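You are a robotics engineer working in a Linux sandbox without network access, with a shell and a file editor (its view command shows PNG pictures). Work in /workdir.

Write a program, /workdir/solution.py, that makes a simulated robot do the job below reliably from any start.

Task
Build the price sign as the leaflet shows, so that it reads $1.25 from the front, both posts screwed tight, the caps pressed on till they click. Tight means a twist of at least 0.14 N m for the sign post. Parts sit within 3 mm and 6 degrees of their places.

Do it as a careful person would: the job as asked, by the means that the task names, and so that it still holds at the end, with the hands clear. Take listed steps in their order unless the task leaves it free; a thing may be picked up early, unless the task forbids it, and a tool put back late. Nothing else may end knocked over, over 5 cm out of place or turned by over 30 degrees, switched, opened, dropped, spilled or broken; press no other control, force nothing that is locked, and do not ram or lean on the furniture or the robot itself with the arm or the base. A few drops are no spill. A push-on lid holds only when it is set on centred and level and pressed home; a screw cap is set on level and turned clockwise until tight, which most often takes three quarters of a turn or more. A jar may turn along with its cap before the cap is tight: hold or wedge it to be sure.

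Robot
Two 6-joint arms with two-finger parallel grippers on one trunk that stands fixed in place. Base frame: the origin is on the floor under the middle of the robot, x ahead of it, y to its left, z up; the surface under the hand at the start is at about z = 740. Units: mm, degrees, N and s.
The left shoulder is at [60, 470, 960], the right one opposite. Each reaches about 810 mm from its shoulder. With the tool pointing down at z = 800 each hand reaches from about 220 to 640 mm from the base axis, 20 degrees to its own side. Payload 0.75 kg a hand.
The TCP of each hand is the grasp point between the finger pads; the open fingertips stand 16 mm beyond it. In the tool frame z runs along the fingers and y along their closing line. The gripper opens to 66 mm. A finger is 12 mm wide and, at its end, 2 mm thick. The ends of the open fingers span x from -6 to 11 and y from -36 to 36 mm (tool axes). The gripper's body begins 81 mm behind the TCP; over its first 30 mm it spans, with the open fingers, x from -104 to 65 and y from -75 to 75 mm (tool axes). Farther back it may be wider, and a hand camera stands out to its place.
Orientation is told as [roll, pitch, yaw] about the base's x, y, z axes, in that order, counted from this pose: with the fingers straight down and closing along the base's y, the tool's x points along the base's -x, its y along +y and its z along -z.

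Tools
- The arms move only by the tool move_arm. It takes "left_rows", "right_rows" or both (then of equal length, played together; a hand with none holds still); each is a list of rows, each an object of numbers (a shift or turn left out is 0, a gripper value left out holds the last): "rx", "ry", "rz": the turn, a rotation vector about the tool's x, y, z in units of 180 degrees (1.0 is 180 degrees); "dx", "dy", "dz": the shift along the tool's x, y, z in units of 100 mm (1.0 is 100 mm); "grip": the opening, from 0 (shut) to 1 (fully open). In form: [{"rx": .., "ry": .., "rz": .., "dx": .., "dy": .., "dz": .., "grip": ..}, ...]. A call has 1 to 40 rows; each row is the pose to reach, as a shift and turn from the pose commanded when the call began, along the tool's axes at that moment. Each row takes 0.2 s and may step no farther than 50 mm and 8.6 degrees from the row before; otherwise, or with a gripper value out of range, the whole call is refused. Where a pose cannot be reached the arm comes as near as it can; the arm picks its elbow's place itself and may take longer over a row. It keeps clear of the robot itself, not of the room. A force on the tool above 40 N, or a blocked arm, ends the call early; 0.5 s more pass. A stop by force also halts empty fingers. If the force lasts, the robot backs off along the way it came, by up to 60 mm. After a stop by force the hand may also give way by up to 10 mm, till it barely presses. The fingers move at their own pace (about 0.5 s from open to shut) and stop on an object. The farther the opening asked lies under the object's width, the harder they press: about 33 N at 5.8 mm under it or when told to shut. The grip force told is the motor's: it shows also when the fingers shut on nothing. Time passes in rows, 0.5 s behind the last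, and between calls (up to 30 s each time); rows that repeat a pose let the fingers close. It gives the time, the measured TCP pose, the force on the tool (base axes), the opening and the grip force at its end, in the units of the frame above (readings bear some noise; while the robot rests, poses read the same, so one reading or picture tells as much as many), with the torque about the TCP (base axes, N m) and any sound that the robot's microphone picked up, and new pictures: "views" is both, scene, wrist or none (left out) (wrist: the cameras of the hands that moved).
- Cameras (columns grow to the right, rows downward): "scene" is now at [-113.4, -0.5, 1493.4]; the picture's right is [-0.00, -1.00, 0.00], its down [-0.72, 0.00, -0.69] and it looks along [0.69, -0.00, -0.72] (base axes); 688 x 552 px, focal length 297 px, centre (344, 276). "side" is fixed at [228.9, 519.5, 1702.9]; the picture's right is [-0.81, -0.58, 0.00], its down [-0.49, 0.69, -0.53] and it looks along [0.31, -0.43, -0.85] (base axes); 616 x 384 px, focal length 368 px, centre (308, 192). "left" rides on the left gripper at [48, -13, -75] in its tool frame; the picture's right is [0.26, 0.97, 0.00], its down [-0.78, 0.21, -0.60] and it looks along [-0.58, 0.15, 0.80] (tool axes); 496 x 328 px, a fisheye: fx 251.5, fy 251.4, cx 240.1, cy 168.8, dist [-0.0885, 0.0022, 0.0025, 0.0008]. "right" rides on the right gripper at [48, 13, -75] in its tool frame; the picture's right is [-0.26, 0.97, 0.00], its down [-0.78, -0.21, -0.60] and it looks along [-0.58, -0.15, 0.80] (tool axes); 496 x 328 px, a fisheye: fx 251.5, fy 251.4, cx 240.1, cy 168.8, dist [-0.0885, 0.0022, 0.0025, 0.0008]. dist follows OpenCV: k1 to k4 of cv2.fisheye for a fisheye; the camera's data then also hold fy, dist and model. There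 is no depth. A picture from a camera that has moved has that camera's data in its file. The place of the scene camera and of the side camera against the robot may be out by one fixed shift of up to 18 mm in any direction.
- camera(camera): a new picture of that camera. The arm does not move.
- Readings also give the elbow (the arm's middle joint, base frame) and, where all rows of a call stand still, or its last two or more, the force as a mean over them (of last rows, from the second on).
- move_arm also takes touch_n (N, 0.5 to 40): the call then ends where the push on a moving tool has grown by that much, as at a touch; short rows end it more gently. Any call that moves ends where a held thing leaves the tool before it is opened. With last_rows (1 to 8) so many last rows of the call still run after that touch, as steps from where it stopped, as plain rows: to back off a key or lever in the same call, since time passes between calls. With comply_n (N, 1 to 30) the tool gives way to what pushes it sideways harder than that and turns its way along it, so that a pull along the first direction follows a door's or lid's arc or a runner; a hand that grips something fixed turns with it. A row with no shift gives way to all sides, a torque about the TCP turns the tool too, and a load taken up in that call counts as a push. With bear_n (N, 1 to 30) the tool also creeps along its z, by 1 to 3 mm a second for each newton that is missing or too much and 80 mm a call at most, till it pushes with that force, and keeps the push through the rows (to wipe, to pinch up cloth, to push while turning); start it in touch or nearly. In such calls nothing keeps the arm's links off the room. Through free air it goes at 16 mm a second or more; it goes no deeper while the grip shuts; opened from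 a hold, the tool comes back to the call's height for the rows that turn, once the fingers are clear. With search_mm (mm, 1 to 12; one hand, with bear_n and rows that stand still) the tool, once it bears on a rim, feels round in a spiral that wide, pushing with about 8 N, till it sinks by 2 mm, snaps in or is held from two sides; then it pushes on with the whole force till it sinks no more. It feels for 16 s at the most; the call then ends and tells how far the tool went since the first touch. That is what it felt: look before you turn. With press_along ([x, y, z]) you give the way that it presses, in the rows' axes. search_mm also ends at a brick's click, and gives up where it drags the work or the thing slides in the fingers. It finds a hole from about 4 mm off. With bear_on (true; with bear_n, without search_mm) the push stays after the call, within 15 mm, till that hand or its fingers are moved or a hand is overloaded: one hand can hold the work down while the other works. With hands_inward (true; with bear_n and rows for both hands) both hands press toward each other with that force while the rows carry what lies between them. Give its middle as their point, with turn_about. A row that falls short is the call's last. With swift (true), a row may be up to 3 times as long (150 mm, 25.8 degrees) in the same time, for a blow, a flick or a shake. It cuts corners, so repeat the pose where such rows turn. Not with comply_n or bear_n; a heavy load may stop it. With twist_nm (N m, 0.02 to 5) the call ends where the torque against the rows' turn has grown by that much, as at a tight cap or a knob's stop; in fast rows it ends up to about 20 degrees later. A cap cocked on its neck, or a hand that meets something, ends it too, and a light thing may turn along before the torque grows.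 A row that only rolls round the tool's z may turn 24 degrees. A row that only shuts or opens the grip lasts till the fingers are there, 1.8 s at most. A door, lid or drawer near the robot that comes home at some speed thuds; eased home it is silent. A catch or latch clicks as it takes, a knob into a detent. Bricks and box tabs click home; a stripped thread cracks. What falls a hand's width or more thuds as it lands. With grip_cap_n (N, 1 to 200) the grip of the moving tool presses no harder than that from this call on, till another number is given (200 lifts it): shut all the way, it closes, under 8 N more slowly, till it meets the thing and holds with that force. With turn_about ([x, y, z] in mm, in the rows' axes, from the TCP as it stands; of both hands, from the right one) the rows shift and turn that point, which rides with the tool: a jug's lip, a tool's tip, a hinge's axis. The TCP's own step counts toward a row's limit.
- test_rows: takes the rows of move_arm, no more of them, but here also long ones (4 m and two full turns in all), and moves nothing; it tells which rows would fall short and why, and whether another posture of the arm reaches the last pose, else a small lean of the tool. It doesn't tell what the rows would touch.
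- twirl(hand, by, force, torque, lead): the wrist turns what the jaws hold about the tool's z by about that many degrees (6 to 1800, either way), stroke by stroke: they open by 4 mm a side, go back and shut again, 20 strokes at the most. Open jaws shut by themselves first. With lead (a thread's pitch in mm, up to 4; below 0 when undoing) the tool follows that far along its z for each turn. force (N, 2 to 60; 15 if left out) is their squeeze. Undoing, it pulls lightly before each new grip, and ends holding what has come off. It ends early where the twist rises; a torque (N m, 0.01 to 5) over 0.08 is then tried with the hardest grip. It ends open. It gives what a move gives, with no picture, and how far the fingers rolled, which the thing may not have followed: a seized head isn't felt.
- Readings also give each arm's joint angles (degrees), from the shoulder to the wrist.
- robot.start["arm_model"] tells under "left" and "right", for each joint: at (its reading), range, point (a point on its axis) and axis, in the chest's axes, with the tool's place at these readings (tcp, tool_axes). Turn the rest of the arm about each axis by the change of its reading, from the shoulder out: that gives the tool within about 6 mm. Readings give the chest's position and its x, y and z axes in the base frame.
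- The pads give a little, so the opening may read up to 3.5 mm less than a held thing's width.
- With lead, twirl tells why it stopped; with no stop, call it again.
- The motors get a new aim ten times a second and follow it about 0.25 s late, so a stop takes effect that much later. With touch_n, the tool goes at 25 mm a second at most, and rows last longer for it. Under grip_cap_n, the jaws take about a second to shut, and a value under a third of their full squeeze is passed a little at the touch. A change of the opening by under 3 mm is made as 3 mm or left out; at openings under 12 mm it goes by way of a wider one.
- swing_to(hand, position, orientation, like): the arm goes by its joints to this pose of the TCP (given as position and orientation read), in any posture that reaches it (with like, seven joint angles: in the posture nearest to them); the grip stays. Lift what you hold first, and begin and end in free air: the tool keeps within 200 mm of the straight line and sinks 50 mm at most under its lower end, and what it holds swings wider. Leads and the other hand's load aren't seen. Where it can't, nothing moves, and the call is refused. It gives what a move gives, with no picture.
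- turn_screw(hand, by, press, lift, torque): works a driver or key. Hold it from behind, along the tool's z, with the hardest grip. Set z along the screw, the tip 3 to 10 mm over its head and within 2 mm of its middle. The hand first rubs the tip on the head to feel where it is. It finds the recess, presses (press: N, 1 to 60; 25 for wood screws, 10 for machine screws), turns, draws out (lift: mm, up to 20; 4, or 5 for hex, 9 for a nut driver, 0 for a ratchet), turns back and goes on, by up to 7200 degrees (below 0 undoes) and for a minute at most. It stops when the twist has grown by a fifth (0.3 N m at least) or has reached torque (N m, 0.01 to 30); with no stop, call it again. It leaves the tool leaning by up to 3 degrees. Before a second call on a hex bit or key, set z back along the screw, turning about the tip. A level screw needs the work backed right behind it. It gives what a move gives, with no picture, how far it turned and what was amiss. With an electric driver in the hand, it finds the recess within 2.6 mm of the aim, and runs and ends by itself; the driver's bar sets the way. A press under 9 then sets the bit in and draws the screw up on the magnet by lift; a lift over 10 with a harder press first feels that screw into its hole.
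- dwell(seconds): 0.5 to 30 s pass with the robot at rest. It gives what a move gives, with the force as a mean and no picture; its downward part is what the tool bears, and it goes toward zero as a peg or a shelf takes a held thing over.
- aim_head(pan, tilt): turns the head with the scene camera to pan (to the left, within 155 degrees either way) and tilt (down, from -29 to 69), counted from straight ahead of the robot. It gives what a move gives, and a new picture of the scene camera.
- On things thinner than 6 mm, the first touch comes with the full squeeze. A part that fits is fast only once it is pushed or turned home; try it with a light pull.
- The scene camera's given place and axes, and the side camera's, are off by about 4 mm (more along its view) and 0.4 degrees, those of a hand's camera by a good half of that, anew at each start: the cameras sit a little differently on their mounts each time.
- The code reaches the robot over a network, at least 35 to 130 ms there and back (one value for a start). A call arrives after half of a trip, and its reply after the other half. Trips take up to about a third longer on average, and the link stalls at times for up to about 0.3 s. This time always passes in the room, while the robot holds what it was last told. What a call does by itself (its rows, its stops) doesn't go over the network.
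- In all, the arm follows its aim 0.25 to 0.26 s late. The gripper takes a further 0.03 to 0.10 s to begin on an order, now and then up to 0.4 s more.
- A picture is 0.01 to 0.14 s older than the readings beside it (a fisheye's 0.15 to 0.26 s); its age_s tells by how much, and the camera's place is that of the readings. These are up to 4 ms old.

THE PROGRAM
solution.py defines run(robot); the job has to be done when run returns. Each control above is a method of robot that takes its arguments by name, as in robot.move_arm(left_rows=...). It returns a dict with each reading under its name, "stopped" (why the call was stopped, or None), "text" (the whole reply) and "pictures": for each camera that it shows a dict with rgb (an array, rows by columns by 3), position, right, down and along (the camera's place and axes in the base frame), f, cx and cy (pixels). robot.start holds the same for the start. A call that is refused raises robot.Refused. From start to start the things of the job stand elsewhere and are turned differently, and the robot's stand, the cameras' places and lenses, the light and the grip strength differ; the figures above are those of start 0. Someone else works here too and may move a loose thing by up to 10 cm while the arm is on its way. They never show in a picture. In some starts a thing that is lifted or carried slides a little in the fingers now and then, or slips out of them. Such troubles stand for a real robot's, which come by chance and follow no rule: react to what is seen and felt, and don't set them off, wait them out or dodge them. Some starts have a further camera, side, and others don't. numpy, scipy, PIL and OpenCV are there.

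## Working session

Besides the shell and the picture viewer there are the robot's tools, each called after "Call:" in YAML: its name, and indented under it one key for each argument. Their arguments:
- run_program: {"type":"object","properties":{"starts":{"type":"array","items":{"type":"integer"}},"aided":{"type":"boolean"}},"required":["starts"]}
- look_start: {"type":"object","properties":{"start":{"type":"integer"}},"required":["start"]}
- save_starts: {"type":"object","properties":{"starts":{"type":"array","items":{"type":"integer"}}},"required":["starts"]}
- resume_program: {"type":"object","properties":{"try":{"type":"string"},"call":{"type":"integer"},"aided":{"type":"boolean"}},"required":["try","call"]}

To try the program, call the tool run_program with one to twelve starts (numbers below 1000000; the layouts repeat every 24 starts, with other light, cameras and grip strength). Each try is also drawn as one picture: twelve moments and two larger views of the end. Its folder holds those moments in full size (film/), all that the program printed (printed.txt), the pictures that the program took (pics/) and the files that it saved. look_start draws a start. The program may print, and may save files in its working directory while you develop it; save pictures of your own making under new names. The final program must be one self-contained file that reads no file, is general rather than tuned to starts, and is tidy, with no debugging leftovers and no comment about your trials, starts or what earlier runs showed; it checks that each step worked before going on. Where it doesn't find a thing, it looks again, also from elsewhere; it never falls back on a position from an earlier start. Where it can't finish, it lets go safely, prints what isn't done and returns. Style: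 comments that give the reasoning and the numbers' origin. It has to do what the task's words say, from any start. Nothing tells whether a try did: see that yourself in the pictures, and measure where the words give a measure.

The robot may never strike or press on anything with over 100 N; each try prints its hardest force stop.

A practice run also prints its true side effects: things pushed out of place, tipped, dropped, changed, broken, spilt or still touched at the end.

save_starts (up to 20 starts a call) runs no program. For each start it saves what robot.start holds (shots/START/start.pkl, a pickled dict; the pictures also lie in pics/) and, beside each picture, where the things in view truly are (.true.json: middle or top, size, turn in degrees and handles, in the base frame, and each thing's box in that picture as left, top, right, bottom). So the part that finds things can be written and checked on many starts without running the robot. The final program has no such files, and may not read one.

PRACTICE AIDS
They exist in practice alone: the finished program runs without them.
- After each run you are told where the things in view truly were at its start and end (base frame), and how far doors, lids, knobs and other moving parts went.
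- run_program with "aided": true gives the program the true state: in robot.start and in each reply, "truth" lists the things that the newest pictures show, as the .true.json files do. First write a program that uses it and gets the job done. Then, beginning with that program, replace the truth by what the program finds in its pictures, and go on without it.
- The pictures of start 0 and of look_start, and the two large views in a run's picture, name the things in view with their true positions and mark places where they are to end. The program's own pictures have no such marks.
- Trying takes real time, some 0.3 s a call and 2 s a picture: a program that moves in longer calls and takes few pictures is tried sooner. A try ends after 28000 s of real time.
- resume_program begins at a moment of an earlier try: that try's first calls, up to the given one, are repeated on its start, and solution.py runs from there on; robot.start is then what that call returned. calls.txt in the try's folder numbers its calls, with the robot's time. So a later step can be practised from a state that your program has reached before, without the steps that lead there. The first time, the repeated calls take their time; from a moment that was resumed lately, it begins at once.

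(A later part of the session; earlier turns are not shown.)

```bash
cd /workdir && cat src/g_arm.py src/l_fitting.py
```

```text
# ---------------------------------------------------------------------------
# The arms: where they truly are, and how to bring them somewhere.
# ---------------------------------------------------------------------------

# How far an arm is off its readings, from fitting pictures in many postures: joint offsets, their
# change with the angle (sine, cosine), the gears' play, the arm's foot, and the tool's seat.
PLAY = np.array([0.04, 0.04, 0.04, 0.22, 0.08, 0.26])
ARM_SIGMAS = np.r_[0.7, 0.7, 0.8, 1.5, 1.4, 1.6, np.full(12, 0.2), PLAY, sigmas(4.5, 0.2), sigmas(0.5, 0.2)]
# A moving joint trails its command by this many degrees (friction).
FRICTION = np.array([0.13, 0.80, 0.40, 0.10, 0.20, 0.16])
# Degrees that each joint gives for a N m, from pulling at a heavy thing.
SOFTNESS = np.array([0.8, 0.25, 0.27, 2.0, 1.3, 6.0])
# The joints' ranges, less a reserve; the elbow and the wrist are kept off their straight postures.
LOWEST = np.array([-150.0, -95.0, 26.0, -168.0, 18.0, -168.0])
HIGHEST = np.array([150.0, 67.0, 168.0, 168.0, 120.0, 168.0])


class Stuck(Exception):
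    """A step did not work; the caller looks again and retries."""


def sag(hand, q):
    """What the command must differ from q to bear the arm's weight; fitted to moves in free air."""
    J = jacobian(hand, q)
    down = -forward(hand, q)[2, :3]
    levers = down @ (J[:3] + np.radians(np.cross(J[3:].T, -110 * UP)).T) * 57.3  # of the hand's middle, mm
    return np.array([0, -0.004, -0.0015, -0.012, -0.007, 0]) * levers + (0, 0.77, 0, 0, 0, 0)


def give(hand, q, force):
    """What the command must differ from q for the tool to push with a force (base axes)."""
    return SOFTNESS * ((force @ forward(hand, q)[:3, :3]) @ jacobian(hand, q)[:3]) * 0.0573


class Arm:
    def __init__(self, hand):
        self.hand = hand
        self.errors = np.zeros(len(ARM_SIGMAS))
        self.q = self.command = self.opening = self.slots = self.camera = None
        self.lags = np.array([-FRICTION, FRICTION])  # the command's lead going down and up, learnt as it moves
        self.held = self.hold = None  # the part in the fingers and the grip on it

    def friction(self):
        return (self.lags[1] - self.lags[0]) / 2

    def leading(self, q, lead=0.0):
        """The command that holds a posture with so many degrees of friction or strain taken up."""
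        return forward(self.hand, q + sag(self.hand, q) + self.lags.mean(0) + lead)

    def bent(self, q):
        e, a = self.errors, np.radians(q)
        return q + e[:6] + e[6:12] * np.sin(a) + e[12:18] * np.cos(a) + e[18:24]

    def pose_at(self, q):
        foot = pose(SHOULDER[self.hand])
        return (foot @ nudge(self.errors[24:30]) @ inverse(foot) @ forward(self.hand, self.bent(q))
                @ nudge(self.errors[30:]))

    def refresh(self):
        self.pose = self.pose_at(self.q)

    def slope(self, size):
        J, a = jacobian(self.hand, self.bent(self.q)), np.radians(self.q)
        rows = np.zeros((6, size))
        rows[:, self.slots] = np.c_[J, J * np.sin(a), J * np.cos(a), J,
                                    transfer(shifted(self.pose, -SHOULDER[self.hand])), np.eye(6)]
        return rows

    def correct(self, step):
        self.errors = self.errors + step
        self.refresh()

    def aim(self, T, rounds=2):
        """The joint readings at which the tool is truly at T, or None if that is out of reach."""
        read = T
        for _ in range(rounds):
            q = joints(self.hand, read)
            if q is None:
                return None
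            read = read @ inverse(self.pose_at(q)) @ T
        return joints(self.hand, read)

    def solids(self, q=None, opening=None, tool=None):
        q = self.q if q is None else q
        upper, fore, _ = links(self.hand, q)
        tool, opening = self.pose_at(q) if tool is None else tool, self.opening if opening is None else opening
        return hand_solids(self.hand, tool, opening) + [(FOREARM_SOLID, fore), (UPPER_ARM_SOLID, upper)]


def reserve(q):
    """Degrees left to the nearest joint limit; below 0 if the posture is not to be used."""
    return -1.0 if q is None else float(np.minimum(q - LOWEST, HIGHEST - q).min())


def row_of(start, T):
    return dict(zip(("dx", "dy", "dz", "rx", "ry", "rz"), (gap(start, T) / sigmas(100.0, 180.0)).tolist()))


class Rig:
    """The robot's controls, with the arms' state kept up to date."""

    def __init__(self, robot):
        self.robot, self.belief, self.clicks = robot, Belief(), 0
        self.arms = {hand: Arm(hand) for hand in HANDS}
        self.left, self.right = self.arms.values()
        for arm in self.arms.values():
            self.belief.add(arm, ARM_SIGMAS)
            arm.camera = self.belief.add(Body("camera", MOUNT[arm.hand], arm), sigmas((1.6, 1.3, 2.8), 0.25))
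        self.read(robot.start)

    def other(self, arm):
        return self.arms[OTHER[arm.hand]]

    def read(self, reply):
        self.reply = reply
        heard = [line for line in reply.get("text", "").split("\n") if line.startswith("heard")]
        self.clicks += any("snap" in line or "click" in line for line in heard)
        for arm in self.arms.values():
            q = joints(arm.hand, read_pose(reply, arm.hand))
            told = np.delete(reply[arm.hand + "_joint angles"], 2)
            if q is None or np.abs(q - told).max() > 3:
                q = told
            if arm.q is not None:
                # A joint that has moved may have crossed its play.
                kept = np.exp(-np.maximum(np.abs(q - arm.q) - 0.1, 0) / 1.0)
                slots = slice(arm.slots.start + 18, arm.slots.start + 24)
                self.belief.rewrite(slots, np.eye(len(self.belief.spread))[slots] * kept[:, None],
                                    PLAY * np.sqrt(1 - kept ** 2))
                arm.errors[18:24] *= kept
                # What the model of the errors leaves out grows with the way that the joints go.
                index = arm.slots.start + np.arange(6)
                self.belief.spread[index, index] += 0.012 ** 2 * np.minimum(np.abs(q - arm.q), 60)
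            arm.q, arm.opening = q, reply[arm.hand + "_grip_width"]
            arm.refresh()
        return reply

    def call(self, name, **arguments):
        return self.read(getattr(self.robot, name)(**arguments))

    def swing(self, arm, q):
        """A move by the joints through free air; after it the commanded pose is known."""
        arm.command = T = arm.leading(q)
        self.call("swing_to", hand=arm.hand, position=T[:3, 3].tolist(), like=np.insert(q, 2, 0).tolist(),
                  orientation=Rotation.from_matrix(T[:3, :3] @ DOWN).as_euler("xyz", degrees=True).tolist())

    def play(self, arm, commands, opening=None, **options):
        """Sends commanded poses as rows. Gives why the call stopped, or None."""
        for first in range(0, len(commands), 40):
            part = commands[first:first + 40]
            rows = [row_of(arm.command, T) for T in part]
            if opening is not None:
                rows[0]["grip"] = float(np.clip(opening / FULL_OPENING, 0, 1))
            reply = self.call("move_arm", **{arm.hand + "_rows": rows}, **options)
            arm.command = part[-1]
            if reply["stopped"]:
                self.anchor(arm)
                return reply["stopped"]
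        return None

    def anchor(self, arm):
        """After a stop the commanded pose is only roughly the measured one; a swing on the spot fixes it."""
        measured = read_pose(self.reply, arm.hand)
        try:
            self.swing(arm, arm.q)
        except self.robot.Refused:
            arm.command = measured

    def follow(self, arm, path, speed, opening=None, push=None, free=True, **options):
        """Goes along joint postures at about speed mm/s, easing in and out. The command leads each joint
        by its sag and by its friction in the direction it moves, so that the arm arrives where asked.
        push is a force that the tool is to exert on the way; only free moves teach about the friction."""
        hand, path = arm.hand, np.array([arm.q, *path])
        poses = [forward(hand, q) for q in path]
        steps = np.array([gap(A, B) for A, B in zip(poses, poses[1:])])
        # In rows of 0.2 s; a degree counts as 5 mm, which keeps the turns within the rows' limit.
        rows = np.r_[0, np.cumsum(np.maximum(length(steps[:, :3]), 5 * length(steps[:, 3:])) + 1e-6)] / (0.2 * speed)
        count = int(np.ceil(rows[-1] + min(rows[-1], 2.0)))
        ease = np.minimum(np.arange(count) + 1, np.arange(count, 0, -1)).clip(max=3)
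        way = np.array([np.interp(np.cumsum(ease) / ease.sum() * rows[-1], rows, column) for column in path.T]).T
        stops = [(arm.q, np.zeros(6))]
        for q in way:
            at, heading = stops[-1]
            # Starting a joint scatters it by 0.12 degrees, so for less it is left alone.
            moves = (np.abs(q - at) > 0.12) | (np.sign(q - at) * heading > 0)
            stops.append((np.where(moves, q, at), np.where(moves, np.sign(q - at), heading)))
        headings = np.array([heading for _, heading in stops])
        # Most of the friction is taken up before a joint sets out, since a long row is aimed less exactly.
        waiting, commands = 0.7 * headings[np.abs(headings).argmax(0), range(6)], []
        for at, heading in stops:
            strain = np.zeros(6) if push is None else give(hand, at, push)
            lead = np.where(heading != 0, heading, waiting + (waiting == 0) * np.clip(strain / FRICTION, -1, 1))
            commands.append(arm.leading(at, lead * arm.friction() + strain))
        stopped = self.play(arm, in_steps(arm.command, commands), opening, **options)
        miss = (at - arm.q) * np.abs(heading)
        if free and not stopped and np.abs(miss).max() < 2.0:
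            # Half of a miss is the scatter of single moves; a quarter holds for the other direction too.
            arm.lags = arm.lags + miss * np.where([heading < 0, heading > 0], 0.5, 0.25)
            friction = np.clip(arm.friction(), 0.5 * FRICTION, 2 * FRICTION)
            arm.lags = np.clip(arm.lags.mean(0), -2.5, 2.5) + np.outer((-1, 1), friction)
        return stopped

    def creep(self, arm, by):
        """Turns some joints by a little. The others are commanded to the middle of their friction, where they
        keep quite still. A lead that has not yet moved a joint is kept, so that the next call adds to it."""
        way, commanded = np.sign(by), joints(arm.hand, arm.command)
        built = 0.0 if commanded is None else commanded - arm.q - sag(arm.hand, arm.q) - arm.lags.mean(0)
        lead = way * np.clip(way * built, 0.75 * arm.friction(), arm.friction() + 0.12)
        return self.play(arm, in_steps(arm.command, [arm.leading(arm.q, lead), arm.leading(arm.q + by, lead)], 4.0))

    def line(self, arm, goal, start=None, step=12.0):
        """Postures along the straight way to a true tool pose, or None if one is out of reach."""
        start = arm.pose if start is None else start
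        way = gap(start, goal)
        count = int(max(length(way[:3]), 3 * length(way[3:])) / step) + 1
        path = [arm.aim(between(start, goal, (i + 1) / count)) for i in range(count)]
        return None if any(reserve(q) < -6 or q is None for q in path) else path

    def slide(self, arm, goal, speed=60.0, opening=None, **options):
        path = self.line(arm, goal)
        if path is None:
            raise Stuck("a straight move is out of reach")
        return self.follow(arm, path, speed, opening, **options)

    def relax(self, arm):
        """Takes the strain off the arm, so that it does not spring when it lets go."""
        self.play(arm, in_steps(arm.command, [arm.leading(arm.q)]))

    def grip(self, arm, opening, **options):
        return self.play(arm, [arm.command] * 2, opening, **options)


def in_steps(start, commands, longest=48.0):
    """The same commands, with rows put in between where a step would be too long for one."""
    rows = []
    for T in commands:
        way = gap(start, T)
        count = int(max(length(way[:3]) / longest, length(way[3:]) / 8.3)) + 1
        rows += [between(start, T, (i + 1) / count) for i in range(count)]
        start = T
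    return rows


# ---------------------------------------------------------------------------
# Fitting a held part into its seat, watched by both hands' cameras.
# ---------------------------------------------------------------------------

class Seat:
    """A part's place on the thing that carries it. It begins to enter so many mm above that place,
    with the points of its underside that lie at these x."""

    def __init__(self, parent, point, entry, ends=(0.0,)):
        self.parent, self.place, self.entry, self.ends = parent, pose(point), entry, ends

    def pose(self, height=0.0):
        return self.parent.pose @ self.place @ pose(UP * height)

    def miss(self, part):
        return gap(self.pose(), part.pose)

    def heights(self, part):
        return carry(inverse(self.pose()) @ part.pose, [(x, 0, 0) for x in self.ends])[:, 2]

    def spin_like(self, place):
        self.place = self.place @ pose(R=rot_z(30 * round(yaw_of(inverse(self.pose()) @ place) / 30)))


# Where a watching hand has the thing that it watches, in its tool's frame: ahead of the open fingers.
WATCHED_AT = ((25, 0, 80), (15, 0, 115), (0, 0, 160), (-25, 0, 75))
# The aims (x, y, yaw) of one try after the other. The holes have 0.7 mm of play, and the pictures may be as far out.
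DITHER = ((0, 0, 0), (0, 0, 0), (0.6, 0, 0), (-0.6, 0, 0), (0, 0.6, 0), (0, -0.6, 0), (0, 0, 0.3), (0, 0, -0.3),
          (1.2, 0, 0), (-1.2, 0, 0))

HOVER = 7.0  # mm over a rim from which a part is lined up; a move by all joints may miss by half of that
# How unwillingly each joint is used to trim, in mm of miss that a degree is worth; the forearm's roll has much play.
RELUCTANCE = np.array([0.3, 0.0, 100.0, 1.2, 0.2, 0.1])


class Fitting(Siting):
    def watch(self, worker, tools, point):
        """Stations the free hand where its camera sees a point across the working hand's line of sight."""
        arm = self.other(worker)
        postures = [q for q in (worker.aim(T, 1) for T in tools) if q is not None]
        busy = [solid for q in postures for solid in worker.solids(q, FULL_OPENING)]
        sight = unit((point - (tools[0] @ worker.camera.place)[:3, 3]) * (1, 1, 0))
        screens = busy + [(body.shape, body.pose) for body in self.bodies if body is not worker.held]
        stations = [arm.q] + [arm.aim(pose(point, tool_axes(yaw, pitch)) @ pose(np.negative(at)), 1)
                              for yaw in range(0, 360, 15) for pitch in (20, 35, 50, 62) for at in WATCHED_AT]

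        def worth(q):
            camera = arm.pose_at(q) @ arm.camera.place
            ray = point - camera[:3, 3]
            if unit(ray) @ camera[:3, 2] < 0.8:
                return 0.0
            # It should look down a little, to see the rims of holes; staying put saves a move.
            return ((0.15 + abs(np.cross(sight, unit(ray * (1, 1, 0)))[2])) * ramp(-unit(ray)[2], -0.2, 0.4) / length(ray)
                    * (1.3 if q is arm.q else 1))

        obstacles = self.obstacles(arm, other_arm=False)
        for q in sorted((q for q in stations if reserve(q) > 3), key=worth, reverse=True)[:160]:
            eye = (arm.pose_at(q) @ arm.camera.place)[:3, 3]
            near = point + 16 * unit(eye - point)
            if (self.room(arm, q, obstacles, 25) < 25 or clearance(arm.solids(q), busy, 30) < 30
                    or any(shape.hides(carry(inverse(T), eye), carry(inverse(T), [near]), 2)[0] for shape, T in screens)):
                continue
            if q is arm.q:
                return
            path = self.route(arm, q, True)
            if path:
                if self.follow(arm, path, 200, FULL_OPENING):
                    raise Stuck("the %s arm was stopped on its way" % arm.hand)
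                return
        self.make_room(worker, postures)

    def bring(self, arm, seat, watched=(0, 0, 0), lean=pose()):
        """Carries the held part to just above its seat; watched is the point of it that the other hand looks at."""
        def goal(height):
            return self.tool_for(arm, seat.pose(seat.entry) @ lean @ pose(UP * height))

        obstacles, postures = self.obstacles(arm, other_arm=False), {h: arm.aim(goal(h)) for h in (22, 40, 60, 78)}
        clear = [h for h, q in postures.items() if q is not None and self.room(arm, q, obstacles, 16) >= 16]
        height = self.approach(arm, goal, clear[:1] + [22, 14])
        self.watch(arm, [goal(10), goal(-min(seat.entry, 15) * (lean[2, 2] > 0.99))], carry(seat.pose(seat.entry), watched))
        self.check_seat(arm, seat)
        if height > 22:  # it has to pass close by its neighbours
            self.steer(arm, goal(height - 4), 2.0, 1.5)
        self.slide(arm, goal(HOVER), 50)
        if length(gap(arm.pose, goal(HOVER))[:3]) > 12:
            raise Stuck("the %s ran into something" % arm.held.kind)

    def check_seat(self, arm, seat, jolted=True):
        self.check_hold(arm, self.other(arm), jolted=jolted)
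        if seat.parent.missing:
            raise Stuck("the %s is not where it was" % seat.parent.kind)

    def fine_turns(self, arm, move, lever):
        """The joints' turns that move the held part by so much in its own axes, and the mm by which each of them
        shifts its ends, which lie lever mm from its middle. The elbow rests, as its friction is coarse."""
        weights = np.array([1, 1, 1, 0.1, 0.1, np.radians(lever)])
        J = weights[:, None] * (transfer(arm.held.place) @ jacobian(arm.hand, arm.q))
        by = np.linalg.solve(J.T @ J + np.diag(RELUCTANCE ** 2), J.T @ (weights * move))
        return by, np.abs(by) * length(J[[0, 1, 5]].T)

    def line_up(self, arm, seat, goal):
        """Trims the arm until the shoulder alone would lower the held part onto goal. Gives how far off it was."""
        offs = []
        for _ in range(5):
            by, shifts = self.fine_turns(arm, gap(arm.held.pose, goal), max(*seat.ends, 8))
            shifts[1] = 0.0
            offs.append(length(shifts))
            if offs[-1] < 0.25:
                break
            self.creep(arm, by * (shifts > 0.1))
        return offs[0]

    def lower(self, arm, seat, height):
        """Brings the held part to a height over its seat by the shoulder alone, whose arc is close to upright."""
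        rate = ((seat.pose()[:3, 2] @ arm.held.pose[:3, :3]) @ (transfer(arm.held.place) @ jacobian(arm.hand, arm.q))[:3, 1])
        self.creep(arm, np.eye(6)[1] * (height - seat.heights(arm.held).mean()) / rate)

    def enter(self, arm, seat, rim, depth, lean=pose(), shove=0.0):
        """Lowers the held part past the rim that is so high above its place, to so many mm below that; halfway
        it may be shoved along x. The arm is so soft that a miss presses with a few newtons only."""
        part = arm.held
        for aside in DITHER:
            def goal():
                return seat.pose(rim) @ standing(*aside, z=0) @ lean

            for looks in range(4):
                self.check_seat(arm, seat, jolted=looks == 0)
                near = looks > 0 or self.steer(arm, self.tool_for(arm, shifted(goal(), HOVER * UP)), 4.0, 1.2)
                # The gears' play does not show in the readings, so a large trim needs another look.
                if self.line_up(arm, seat, goal()) < 0.7 and near:
                    break
            self.lower(arm, seat, rim + 2.5)
            self.line_up(arm, seat, goal())
            self.lower(arm, seat, rim - depth / 2)
            if shove:
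                by, shifts = self.fine_turns(arm, np.eye(6)[0] * shove, 8)
                self.creep(arm, by * (shifts > 1))
            self.lower(arm, seat, rim - depth)
            self.check_seat(arm, seat)
            if seat.heights(part).max() < rim - 0.45 * depth:
                return
            for _ in range(2):
                self.lower(arm, seat, rim + HOVER)
        raise Stuck("the %s does not go in" % part.kind)

    def leave(self, arm, seat, opening, back):
        part = arm.held
        self.relax(arm)
        self.let_go(arm, opening)
        self.rest_in(part, seat)
        self.back_off(arm, back)

    def rest_in(self, part, seat):
        """The part has been let go in its seat, where it may have stuck on the way down."""
        self.belief.put(part, seat.parent, seat.place, sigmas((0.6, 0.6, 3.0), (1.5, 1.5, 0 if part.kind in ROUND else 1.0)))
        self.belief.loosen(self.base, on_table(self.base, 0.3, 0.15))

    def is_home(self, part, seat):
        """Looks whether a part sits well within the 3 mm and 6 degrees that are allowed."""
        self.confirm(part, *self.arms.values())
        miss = seat.miss(part)
        return length(miss[:3]) < 2.2 and seat.heights(part).max() < 2.0 and length(miss[3:5]) < 4.5

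    def press(self, arm, force):
        """Pushes straight down where the hand is, harder and harder. Tells whether something clicked."""
        clicks = self.clicks
        for newtons in np.arange(6, force + 1, 5):
            stopped = self.follow(arm, [arm.q], 50, push=-newtons * UP, free=False) or self.play(arm, [arm.command] * 2)
            if stopped or self.clicks > clicks:
                break
        self.relax(arm)
        return self.clicks > clicks

    def press_on(self, part, x, force):
        """Presses on a part's top with the fingertips; on a dome they stand apart, so as not to slide off."""
        top, gape = part.shape.high[2], 8 * (part.kind == "cap")
        pokes = [Grip((x, 0, top), yaw, pitch, FINGERTIP, 0, gape, pitch / 15) for yaw in COMPASS for pitch in (0, 15, 30)]
        options = [(self.ease_of_taking(arm, part, part.pose, poke), arm, poke) for arm in self.arms.values() for poke in pokes]
        options = [(ease - poke.cost, arm, poke) for ease, arm, poke in options if ease is not None]
        if not options:
            raise Stuck("no hand can press on the %s" % part.kind)
        _, arm, poke = max(options, key=lambda option: option[0])

        def goal(back):
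            return part.pose @ poke.place @ pose((0, 0, -back))

        self.approach(arm, goal, (35, 20), 30)
        self.confirm(part, arm)
        self.slide(arm, goal(5), 50, gape)
        self.steer(arm, goal(3), 1.0, 1.0, 3)
        self.slide(arm, goal(-1), 25, free=False)
        clicked = self.press(arm, force)
        self.belief.loosen(part, np.diag(sigmas((0.3, 0.3, 3.0), (1.0, 1.0, 0.0)) ** 2))
        self.back_off(arm, 35)
        self.grip(arm, FULL_OPENING)
        return clicked

    def settle(self, part, seat):
        """Makes sure that a part has gone all the way down, pressing on its higher end if it has not."""
        for force in (6, 12):
            if self.is_home(part, seat):
                return
            self.press_on(part, 0.7 * seat.ends[seat.heights(part).argmax()], force)
        if not self.is_home(part, seat):
            raise Stuck("the %s does not sit in its place" % part.kind)
```

```bash
cd /workdir && cat src/m_build.py src/n_job.py src/e_parts.py
```

```text
# ---------------------------------------------------------------------------
# The leaflet's steps. Each can be called again after a mishap and goes on from what has been done.
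# ---------------------------------------------------------------------------

POST_SEAT, POST_LOOSE = 16.2, 5.1  # the foot's height when screwed down, and how much higher it stands before
TILE_SLOT_DEPTH, CARD_SLOT_DEPTH = 14.0, 11.0
ROLL_FROM, ROLL_TO = 160.0, -164.0  # the left wrist's range for a clockwise stroke
THREAD = 1440.0  # degrees from the first turn to the seat
TIGHT = 0.23  # N m; with the joints' friction a loose post reads up to 0.21, a tight one 0.27 and more
PARKING = {True: (380, 400), False: (300, -20)}  # where round and other things are set down within reach


class Building(Fitting):
    def __init__(self, robot):
        super().__init__(robot)
        self.base, self.tiles = None, {}
        self.chosen, self.turned, self.snapped = {}, collections.Counter(), {}

    def pick(self, kind, x):
        """Which of two equal parts goes to the stud at x: the nearer one."""
        free = [body for body in self.all(kind) if body not in self.chosen.values()]
        if (kind, x) not in self.chosen:
            self.chosen[kind, x] = min(free, key=lambda body: (body.lost, length(gap(self.base.pose, body.pose)[:2])))
        return self.chosen[kind, x]

    def fetch_for(self, part, seat, errand):
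        arm, grip, place = self.fetch(part, errand, footprint(self.base), PARKING[part.kind in ROUND])
        seat.spin_like(place)
        return arm, grip

    def roll(self, arm, to, **options):
        """Rolls the wrist alone to a joint angle."""
        by = ROLL_SIGN[arm.hand] * (to - arm.q[5])
        count = int(abs(by) / 22) + 1
        return self.play(arm, [arm.command @ pose(R=rot_z(by * (i + 1) / count)) for i in range(count)], **options)

    def wind_back(self, arm, seat, hold):
        """Spins a post's seat, so that a tool at hold on the post has a whole stroke ahead of it."""
        q = arm.aim(seat.pose(POST_LOOSE) @ hold)
        if q is None:
            raise Stuck("the stud is out of reach")
        seat.place = seat.place @ pose(R=rot_z(-ROLL_SIGN[arm.hand] * (ROLL_FROM - q[5])))

    def post_seat(self, x):
        return Seat(self.base, (x, STUD_Y, POST_SEAT), STUD_TOP - POST_SEAT)

    def mount_post(self, x):
        post, seat, arm, grip = self.pick("post", x), self.post_seat(x), self.left, GRIPS["post"][0]
        if post.parent is self.base:
            self.wind_back(arm, seat, grip.place)
            post.place = pose(post.place[:3, 3], seat.place[:3, :3])
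            self.close_in(arm, post, grip)
        else:
            errand = Errand(spun("post", seat.pose(POST_LOOSE)), 35, ("left",), lambda grip: grip.pitch == 0)
            arm, grip = self.fetch_for(post, seat, errand)
            self.wind_back(arm, seat, inverse(post.place))
            self.bring(arm, seat)
            self.enter(arm, seat, seat.entry, 5)
            self.slide(arm, self.tool_for(arm, seat.pose(POST_LOOSE - 1)), 25, free=False)
            self.turned[post] = 0
        self.screw_down(arm, post, seat, grip)

    def screw_down(self, arm, post, seat, grip):
        """Strokes of the wrist, until the twist rises where the thread should end, and at once again in a new grip."""
        stops = 0
        for _ in range(16):
            if arm.held is None:
                self.clasp(arm, grip, "post")
                arm.held, arm.hold = post, grip
                self.belief.attach(post, arm)
            # A post that is off the wrist's axis would be levered; it is taken anew instead.
            if length(post.place[:2, 2]) < np.radians(2.0) and length(carry(post.place, UP * 50)[:2]) < 2.5:
                start, stopped = arm.q[5], self.roll(arm, ROLL_TO, twist_nm=0.1)
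                stroke = (start - arm.q[5]) * (1 if self.holds(arm) else 0.5)  # it may have rolled out of the pads
                self.turned[post] += stroke
                stops = (stops if stroke < 90 else 0) + 1 if self.holds(arm) and "torque" in (stopped or "") else 0
            self.relax(arm)
            height = np.clip(seat.miss(post)[2], 0, POST_LOOSE)
            self.let_go(arm, grip.opening)
            self.belief.put(post, self.base, seat.place @ pose(UP * height), sigmas((0.25, 0.25, 1.0), (0.3, 0.3, 0)))
            self.belief.loosen(self.base, on_table(self.base, 0.4, 0.2))
            if stops >= (2 if self.turned[post] > THREAD - 300 else 4) or self.turned[post] > 2 * THREAD:
                break
            self.roll(arm, ROLL_FROM)
            self.confirm(post, arm, self.other(arm))
            self.steer(arm, post.pose @ grip.place, 1.0, 1.0)
        self.back_off(arm, 80)  # if it is not down, the tightening will tell

    def tighten(self, x):
        """The pads slip on the post's middle at about the twist that is asked; on its foot they bear twice that."""
        post = self.pick("post", x)
        for _ in range(3):
            arm, grip = self.foot_grip(post)
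            self.close_in(arm, post, grip)
            hold = inverse(post.pose) @ arm.pose

            def sweep(*angles):
                return [arm.aim(post.pose @ pose(R=rot_z(-angle)) @ hold) for angle in angles]

            self.clasp(arm, grip, "post's foot")
            self.follow(arm, sweep(*range(4, 29, 4)), 50, free=False)
            tight = self.reply[arm.hand + "_torque"][2] > TIGHT and arm.opening > grip.width - 5
            self.relax(arm)
            self.grip(arm, grip.opening)
            self.belief.loosen(self.base, on_table(self.base, 3.0, 1.5))
            self.back_off(arm, 65)
            self.confirm(post, arm)
            if tight and post.place[2, 3] < POST_SEAT + 2:
                self.belief.pin(post, self.post_seat(x).place, sigmas(0.2, (0.1, 0.1, 0)))
                return
        self.mount_post(x)
        raise Stuck("the post does not get tight")

    def foot_grip(self, post):
        options = []
        for arm, yaw, pitch in itertools.product(self.arms.values(), range(0, 360, 15), (45, 52, 59)):
            grip = Grip((0, 0, 24), yaw, pitch, 3, 26, 22, 0)
            tools = [post.pose @ pose(R=rot_z(-angle)) @ grip.place for angle in (0, 15, 30)]
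            ease = self.ease(arm, tools, self.obstacles(arm, [post], other_arm=False), grip.opening)
            if ease is not None and self.ease_of_taking(arm, post, post.pose, grip) is not None:
                options.append((ease - abs(arm.aim(tools[1], 1)[3]) / 40, arm, grip))
        if not options:
            raise Stuck("no hand reaches the post's foot")
        return max(options, key=lambda option: option[0])[1:]

    def rail_task(self, kind):
        rest = POST_FOOT if kind == "tile rail" else POST_SHOULDER
        seat = Seat(self.base, (0, STUD_Y, POST_SEAT + rest), POST_TOP - rest, (-STUD_X, STUD_X))
        return seat, Errand(spun(kind, seat.pose()), seat.entry + 22, suits=lambda grip: abs(grip.point[0]) <= 20)

    def gather_rail(self, kind):
        """Brings a far rail within reach while there is still room to move it."""
        rail, errand = self.all(kind)[0], self.rail_task(kind)[1]
        for _ in range(2):
            if isinstance(rail.parent, Arm) or self.plan(rail, errand) is None:
                self.relocate(rail, footprint(self.base), PARKING[False], errand)

    def placed(self, part, seat):
        """Whether a part that an earlier try has left in its seat is home; if not, it is taken out again."""
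        if part.parent is not seat.parent:
            return False
        seat.spin_like(part.pose)
        self.peer(seat.pose()[:3, 3], [])
        return self.is_home(part, seat)

    def hang_rail(self, kind):
        rail, (seat, errand) = self.all(kind)[0], self.rail_task(kind)
        if self.placed(rail, seat):
            return
        arm, grip = self.fetch_for(rail, seat, errand)
        # The holding hand's camera sees the end that lies ahead of it; the other hand watches the end behind.
        self.bring(arm, seat, (STUD_X * np.sign(grip.place[0, 0]), 0, 0))
        self.enter(arm, seat, seat.entry, 5)
        if kind == "tile rail":
            shoulder = POST_SHOULDER - POST_FOOT
            self.slide(arm, self.tool_for(arm, seat.pose(shoulder + HOVER)), 40, free=False)
            self.enter(arm, seat, shoulder, 5)
        self.slide(arm, self.tool_for(arm, seat.pose(-1.5)), 40, free=False)
        self.leave(arm, seat, grip.opening, 45)
        self.settle(rail, seat)
        self.belief.pin(rail, seat.place, sigmas((0.4, 0.4, 0.2), (0.3, 0.1, 0.2)))

    def slot_in(self, kind, x, depth, ends=(0.0,)):
        """A seat in a rail that faces the front, whichever way round the rail hangs."""
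        rail = self.all(kind)[0]
        seat = Seat(rail, (x, 0, RAIL_HEIGHT[kind] - depth), depth, ends)
        seat.place = pose(R=rot_z(180 * round(yaw_of(rail.place) / 180))) @ seat.place
        return seat

    def slot_tile(self, sign, x):
        tile, seat = self.tiles[sign], self.slot_in("tile rail", x, TILE_SLOT_DEPTH)
        if self.placed(tile, seat):
            return
        arm, grip = self.fetch_for(tile, seat, Errand([seat.pose(seat.entry + 8)], 15, ("right",), play=0))
        # The slot is only 1 mm longer than the tile. So a corner goes in first, well short of the slot's end,
        # and is then shoved against that end. The lean also keeps the tile off its neighbour on the way down.
        lean = pose((-1.2, 0, 0), rot_y(4))
        self.bring(arm, seat, lean=lean)
        self.enter(arm, seat, seat.entry, 6, lean, shove=5)
        self.leave(arm, seat, grip.width + 4, 35)
        self.settle(tile, seat)

    def press_cap(self, x):
        cap, rest = self.pick("cap", x), POST_SHOULDER + RAIL_HEIGHT["grooved rail"]
        seat = Seat(self.pick("post", x), (0, 0, rest), POST_TOP - rest)
        if cap.parent is not seat.parent:
            arm, grip = self.fetch_for(cap, seat, Errand(spun("cap", seat.pose(1)), 32))
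            self.bring(arm, seat)
            self.enter(arm, seat, seat.entry, 4)
            clicks = self.clicks
            self.slide(arm, self.tool_for(arm, seat.pose(1.5)), 25, free=False)
            self.press(arm, 36)
            self.snapped[cap] = self.clicks > clicks
            self.leave(arm, seat, grip.opening, 40)
        # The cap may have slid up between the pads; on its top the fingers can press as hard as the arm may.
        for _ in range(2):
            self.snapped[cap] = self.snapped[cap] or self.press_on(cap, 0, 51)
        # One that is down after these pushes has clicked unheard.
        seat.spin_like(cap.pose)
        if not self.is_home(cap, seat) and not self.snapped[cap]:
            raise Stuck("the cap does not click on")

    def slot_header(self):
        card, seat = self.all("header card")[0], self.slot_in("grooved rail", 0, CARD_SLOT_DEPTH, (-50, 50))
        if self.placed(card, seat):
            return
        arm, grip = self.fetch_for(card, seat, Errand([seat.pose(3)], 25))
        self.bring(arm, seat, (50 * np.sign(grip.place[0, 0]), 0, 0))
        self.enter(arm, seat, seat.entry, 6)
        self.slide(arm, self.tool_for(arm, seat.pose(0)), 25, free=False)
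        self.leave(arm, seat, grip.opening, 40)
        self.settle(card, seat)

    def slot_foot_card(self):
        """Upright over this slot the gripper's bar would meet the header. So the card goes in leaning forward,
        as far as the slot's mouth lets it; then the front finger tips it up, and it drops."""
        card, lean, depth = self.all("foot card")[0], pose(R=rot_x(18.5)), 3.5
        seat = Seat(self.base, (0, FOOT_SLOT_Y, BASE_TOP - CARD_SLOT_DEPTH), CARD_SLOT_DEPTH)
        if self.placed(card, seat):
            return
        arm, grip = self.fetch_for(card, seat, Errand([seat.pose(seat.entry - depth) @ lean], 25))
        self.bring(arm, seat, lean=lean)
        self.enter(arm, seat, seat.entry, depth, lean)
        # Opened to 13 mm and leaning by 26 degrees, the front tip pushes 1 mm past upright and the rear finger is clear.
        tips = carry(inverse(card.place), (PAD_MIDDLE, 0, FINGERTIP))[2]
        tipped = self.tool_for(arm, seat.pose(seat.entry - 2.5) @ pose((0, 4.8, tips), rot_x(26)) @ pose(-tips * UP))
        arm.held = None
        self.rest_in(card, seat)
        self.slide(arm, tipped, 20, 13, free=False)
        self.back_off(arm, 40)
        self.grip(arm, FULL_OPENING)
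        self.settle(card, seat)


# ---------------------------------------------------------------------------
# The job: the steps in the leaflet's order, each tried again after a mishap.
# ---------------------------------------------------------------------------

KIT = ("rack", "stand", "base", "tile rail", "grooved rail", "cap", "cap", "post", "post")
TRIES = 6


class Job(Building):
    def steps(self):
        yield "finding the parts", self.survey
        yield "bringing the base within reach", lambda: self.place_base(self.base)
        for side, x in (("right", STUD_X), ("left", -STUD_X)):
            yield "screwing on the %s post" % side, functools.partial(self.mount_post, x)
        for side, x in (("right", STUD_X), ("left", -STUD_X)):
            yield "tightening the %s post" % side, functools.partial(self.tighten, x)
        yield "the tile rail", functools.partial(self.hang_rail, "tile rail")
        yield "bringing the grooved rail within reach", functools.partial(self.gather_rail, "grooved rail")
        for sign, x in zip(PRICE, SLOT_X):
            yield "the tile '%s'" % sign, functools.partial(self.slot_tile, sign, x)
        yield "the grooved rail", functools.partial(self.hang_rail, "grooved rail")
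        for side, x in (("right", STUD_X), ("left", -STUD_X)):
            yield "the %s cap" % side, functools.partial(self.press_cap, x)
        yield "the header card", self.slot_header
        yield "the foot card", self.slot_foot_card

    def survey(self):
        if self.base is None:
            for arm in self.arms.values():
                self.swing(arm, REST[arm.hand])
                self.calibrate_camera(arm)
            self.call("aim_head", pan=0, tilt=48)
            for kind in KIT:
                self.expect(kind)
            self.base = self.all("base")[0]
        self.find(24)
        lost = sorted({body.kind for body in self.bodies if body.lost})
        if lost:
            raise Stuck("not found: " + ", ".join(lost))
        self.tiles = self.read_tiles(self.all("rack")[0])

    def get_clear(self):
        """After a mishap: notes what has slipped out, and takes both hands away from what they were at."""
        for arm in self.arms.values():
            if arm.held is not None and not self.holds(arm):
                part, arm.held = arm.held, None
                self.belief.attach(part, None)
                part.lost = True
            if arm.held is not None:
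                self.lift(arm)
            elif self.room(arm, arm.q, self.obstacles(arm, other_arm=False), 15) < 15:
                self.back_off(arm, 60)

    def attempt(self, name, step):
        for tries in range(TRIES):
            try:
                if tries:
                    self.get_clear()
                    self.look(*self.arms.values())
                if self.base is not None:
                    self.views = self.views if tries else []
                    self.find(14 if tries else 5)
                step()
                return True
            except (Stuck, self.robot.Refused) as trouble:
                print("%s: %s" % (name, trouble))
        return False

    def finish(self):
        """Sets down what is still held and takes the hands clear."""
        for arm in self.arms.values():
            try:
                self.get_clear()
                if arm.held is not None:
                    self.relocate(arm.held, footprint(self.base), PARKING[False])
                self.withdraw(arm)
            except (Stuck, self.robot.Refused) as trouble:
                print("while clearing the hands: %s" % trouble)

    def work(self):
        steps = list(self.steps())
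        while steps and self.attempt(*steps[0]):
            steps.pop(0)
        self.finish()
        print("Not done: " + ", ".join(name for name, _ in steps) if steps else "The sign is built and reads " + PRICE)


def run(robot):
    Job(robot).work()
# ---------------------------------------------------------------------------
# The kit, measured from close pictures. A part's origin is the middle of its underside;
# x runs to the right of someone who reads the sign, y to its back, z up.
# ---------------------------------------------------------------------------

BASE_TOP = 15.0
STUD_X, STUD_Y, STUD_TOP = 112.0, 7.5, 30.0
FOOT_SLOT_Y = -32.5
POST_FOOT, POST_SHOULDER, POST_TOP = 40.0, 114.0, 146.0
RAIL_HEIGHT = {"tile rail": 20.0, "grooved rail": 22.0}
TILE_HEIGHT, TILE_THICK = 72.0, 6.0
SLOT_X = (-74.0, -33.0, 0.0, 33.0, 74.0)
PRICE = "$1.25"
ROUND = ("post", "cap")
# What stands in the two holders: the tiles in their rack, of which one slot is narrow, and the cards in their stand.
CONTENTS = {"rack": [("point tile" if x == 78 else "tile", (x, 0, 4)) for x in (-78, -26, 26, 78)]
            + [("tile", (x, 65, 36)) for x in (-52, 0, 52)],
            "stand": [("header card", (0, 22, 4.5)), ("foot card", (0, -22, 4.5))]}


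def base_shape():
    """Only the edges of its top: the glossy sides mirror the table and merge with their shadow."""
    corners = np.array([(1, 1, 1), (-1, 1, 1), (-1, -1, 1), (1, -1, 1)]) * (131.7, 47.2, BASE_TOP - 0.4)  # less the rounding
    shape = Shape().solid(np.vstack([corners, corners * (1, 1, 0)]))
    for a, b in zip(corners, np.roll(corners, -1, 0)):
        out = 0.01 * unit(np.cross(b - a, UP))
        shape.line(a, b, out + UP, out - UP, BLUE)
    shape.slot(0, FOOT_SLOT_Y, BASE_TOP, 42.5, 6.3, BLUE)
    for x in (-STUD_X, STUD_X):
        shape.drum(x, STUD_Y, 3.6, BASE_TOP, STUD_TOP - 1, CHROME)
    return shape


def rail_shape(height, bore, slots):
    shape = Shape().box((-98, -10.95, 0), (98, 10.95, height - 0.3), DARK)
    for side in (-1, 1):
        shape.drum(side * STUD_X, 0, 12, 0, height, DARK).rim(side * STUD_X, 0, height, bore, 1, DARK, True)
        shape.block((side * 90, side * 108), (-8, 8), (0, height + 0.3))
    for x, long, wide in slots:
        shape.slot(x, 0, height, long, wide, DARK)
    return shape


def tile_shape(wide):
    return Shape().box((-wide / 2, -TILE_THICK / 2, 0), (wide / 2, TILE_THICK / 2, TILE_HEIGHT), YELLOW)


def cap_shape():
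    dome = [(2.6 + 7.3 * np.cos(a), 14.7 + 7.3 * np.sin(a)) for a in np.radians(np.arange(0, 90, 1.5))]
    shape = Shape()
    shape.lathe(0, 0, [(9.9, z) for z in range(1, 15)] + dome, RED)
    shape.rim(0, 0, 0, 9.85, -1, RED, step=1.0)
    return shape.pillar(0, 0, 9.9, 0, 14.7).pillar(0, 0, 7, 14.7, 20.4).pillar(0, 0, 2.6, 20.4, 22)


def card_shape(top, tabs, tab_wide, tab_high, stuff):
    """top is the outline from the lower right corner round to the lower left one."""
    outline = list(top)
    shape = Shape().solid([(x, y, z) for x, z in top for y in (-2, 2)])
    for x in tabs:
        left, right = x - tab_wide / 2, x + tab_wide / 2
        outline += [(left, tab_high), (left, 0), (right, 0), (right, tab_high)]
        shape.block((left, right), (-2, 2), (0, tab_high))
    return shape.plate(outline, 4, stuff)


def mirrored(half):
    return list(half) + [(-x, z) for x, z in half[::-1] if x]


SHAPES = {
    "base": base_shape(),
    "post": Shape().drum(0, 0, 13, 0, POST_FOOT, CHROME).drum(0, 0, 6.5, POST_FOOT, POST_SHOULDER, CHROME)
    .drum(0, 0, 3.95, POST_SHOULDER, POST_TOP, CHROME),
    "tile rail": rail_shape(RAIL_HEIGHT["tile rail"], 7.2, [(x, 37 if x else 21, 8.2) for x in SLOT_X]),
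    "grooved rail": rail_shape(RAIL_HEIGHT["grooved rail"], 4.65, [(x, 31, 6.0) for x in (-49, 49)]),
    "tile": tile_shape(36),
    "point tile": tile_shape(20),
    "cap": cap_shape(),
    "header card": card_shape(mirrored([(95, 11)] + [(x, 81 - 14 * (x / 95) ** 2) for x in (95, 76, 57, 38, 19, 0)]),
                              (-50, 50), 31.5, 11, RED),
    "foot card": card_shape(mirrored([(42.2, 11), (45, 13.8), (45, 42.2), (42.2, 45)]), (0,), 41, 11, WHITE),
    "rack": Shape().box((-110, -17.7, 0), (110, 17.7, 17.2), SLATE).box((-110, 47.3, 0), (110, 82.7, 49), SLATE),
    "stand": Shape().box((-85.4, -37, 0), (85.4, 37, 14.7), SLATE),
}


def filled(holder):
    shape = Shape().join(SHAPES[holder], (0, 0, 0))
    for kind, at in CONTENTS[holder]:
        shape.join(SHAPES[kind], at)
    return shape


FILLED = {holder: filled(holder) for holder in CONTENTS}
```

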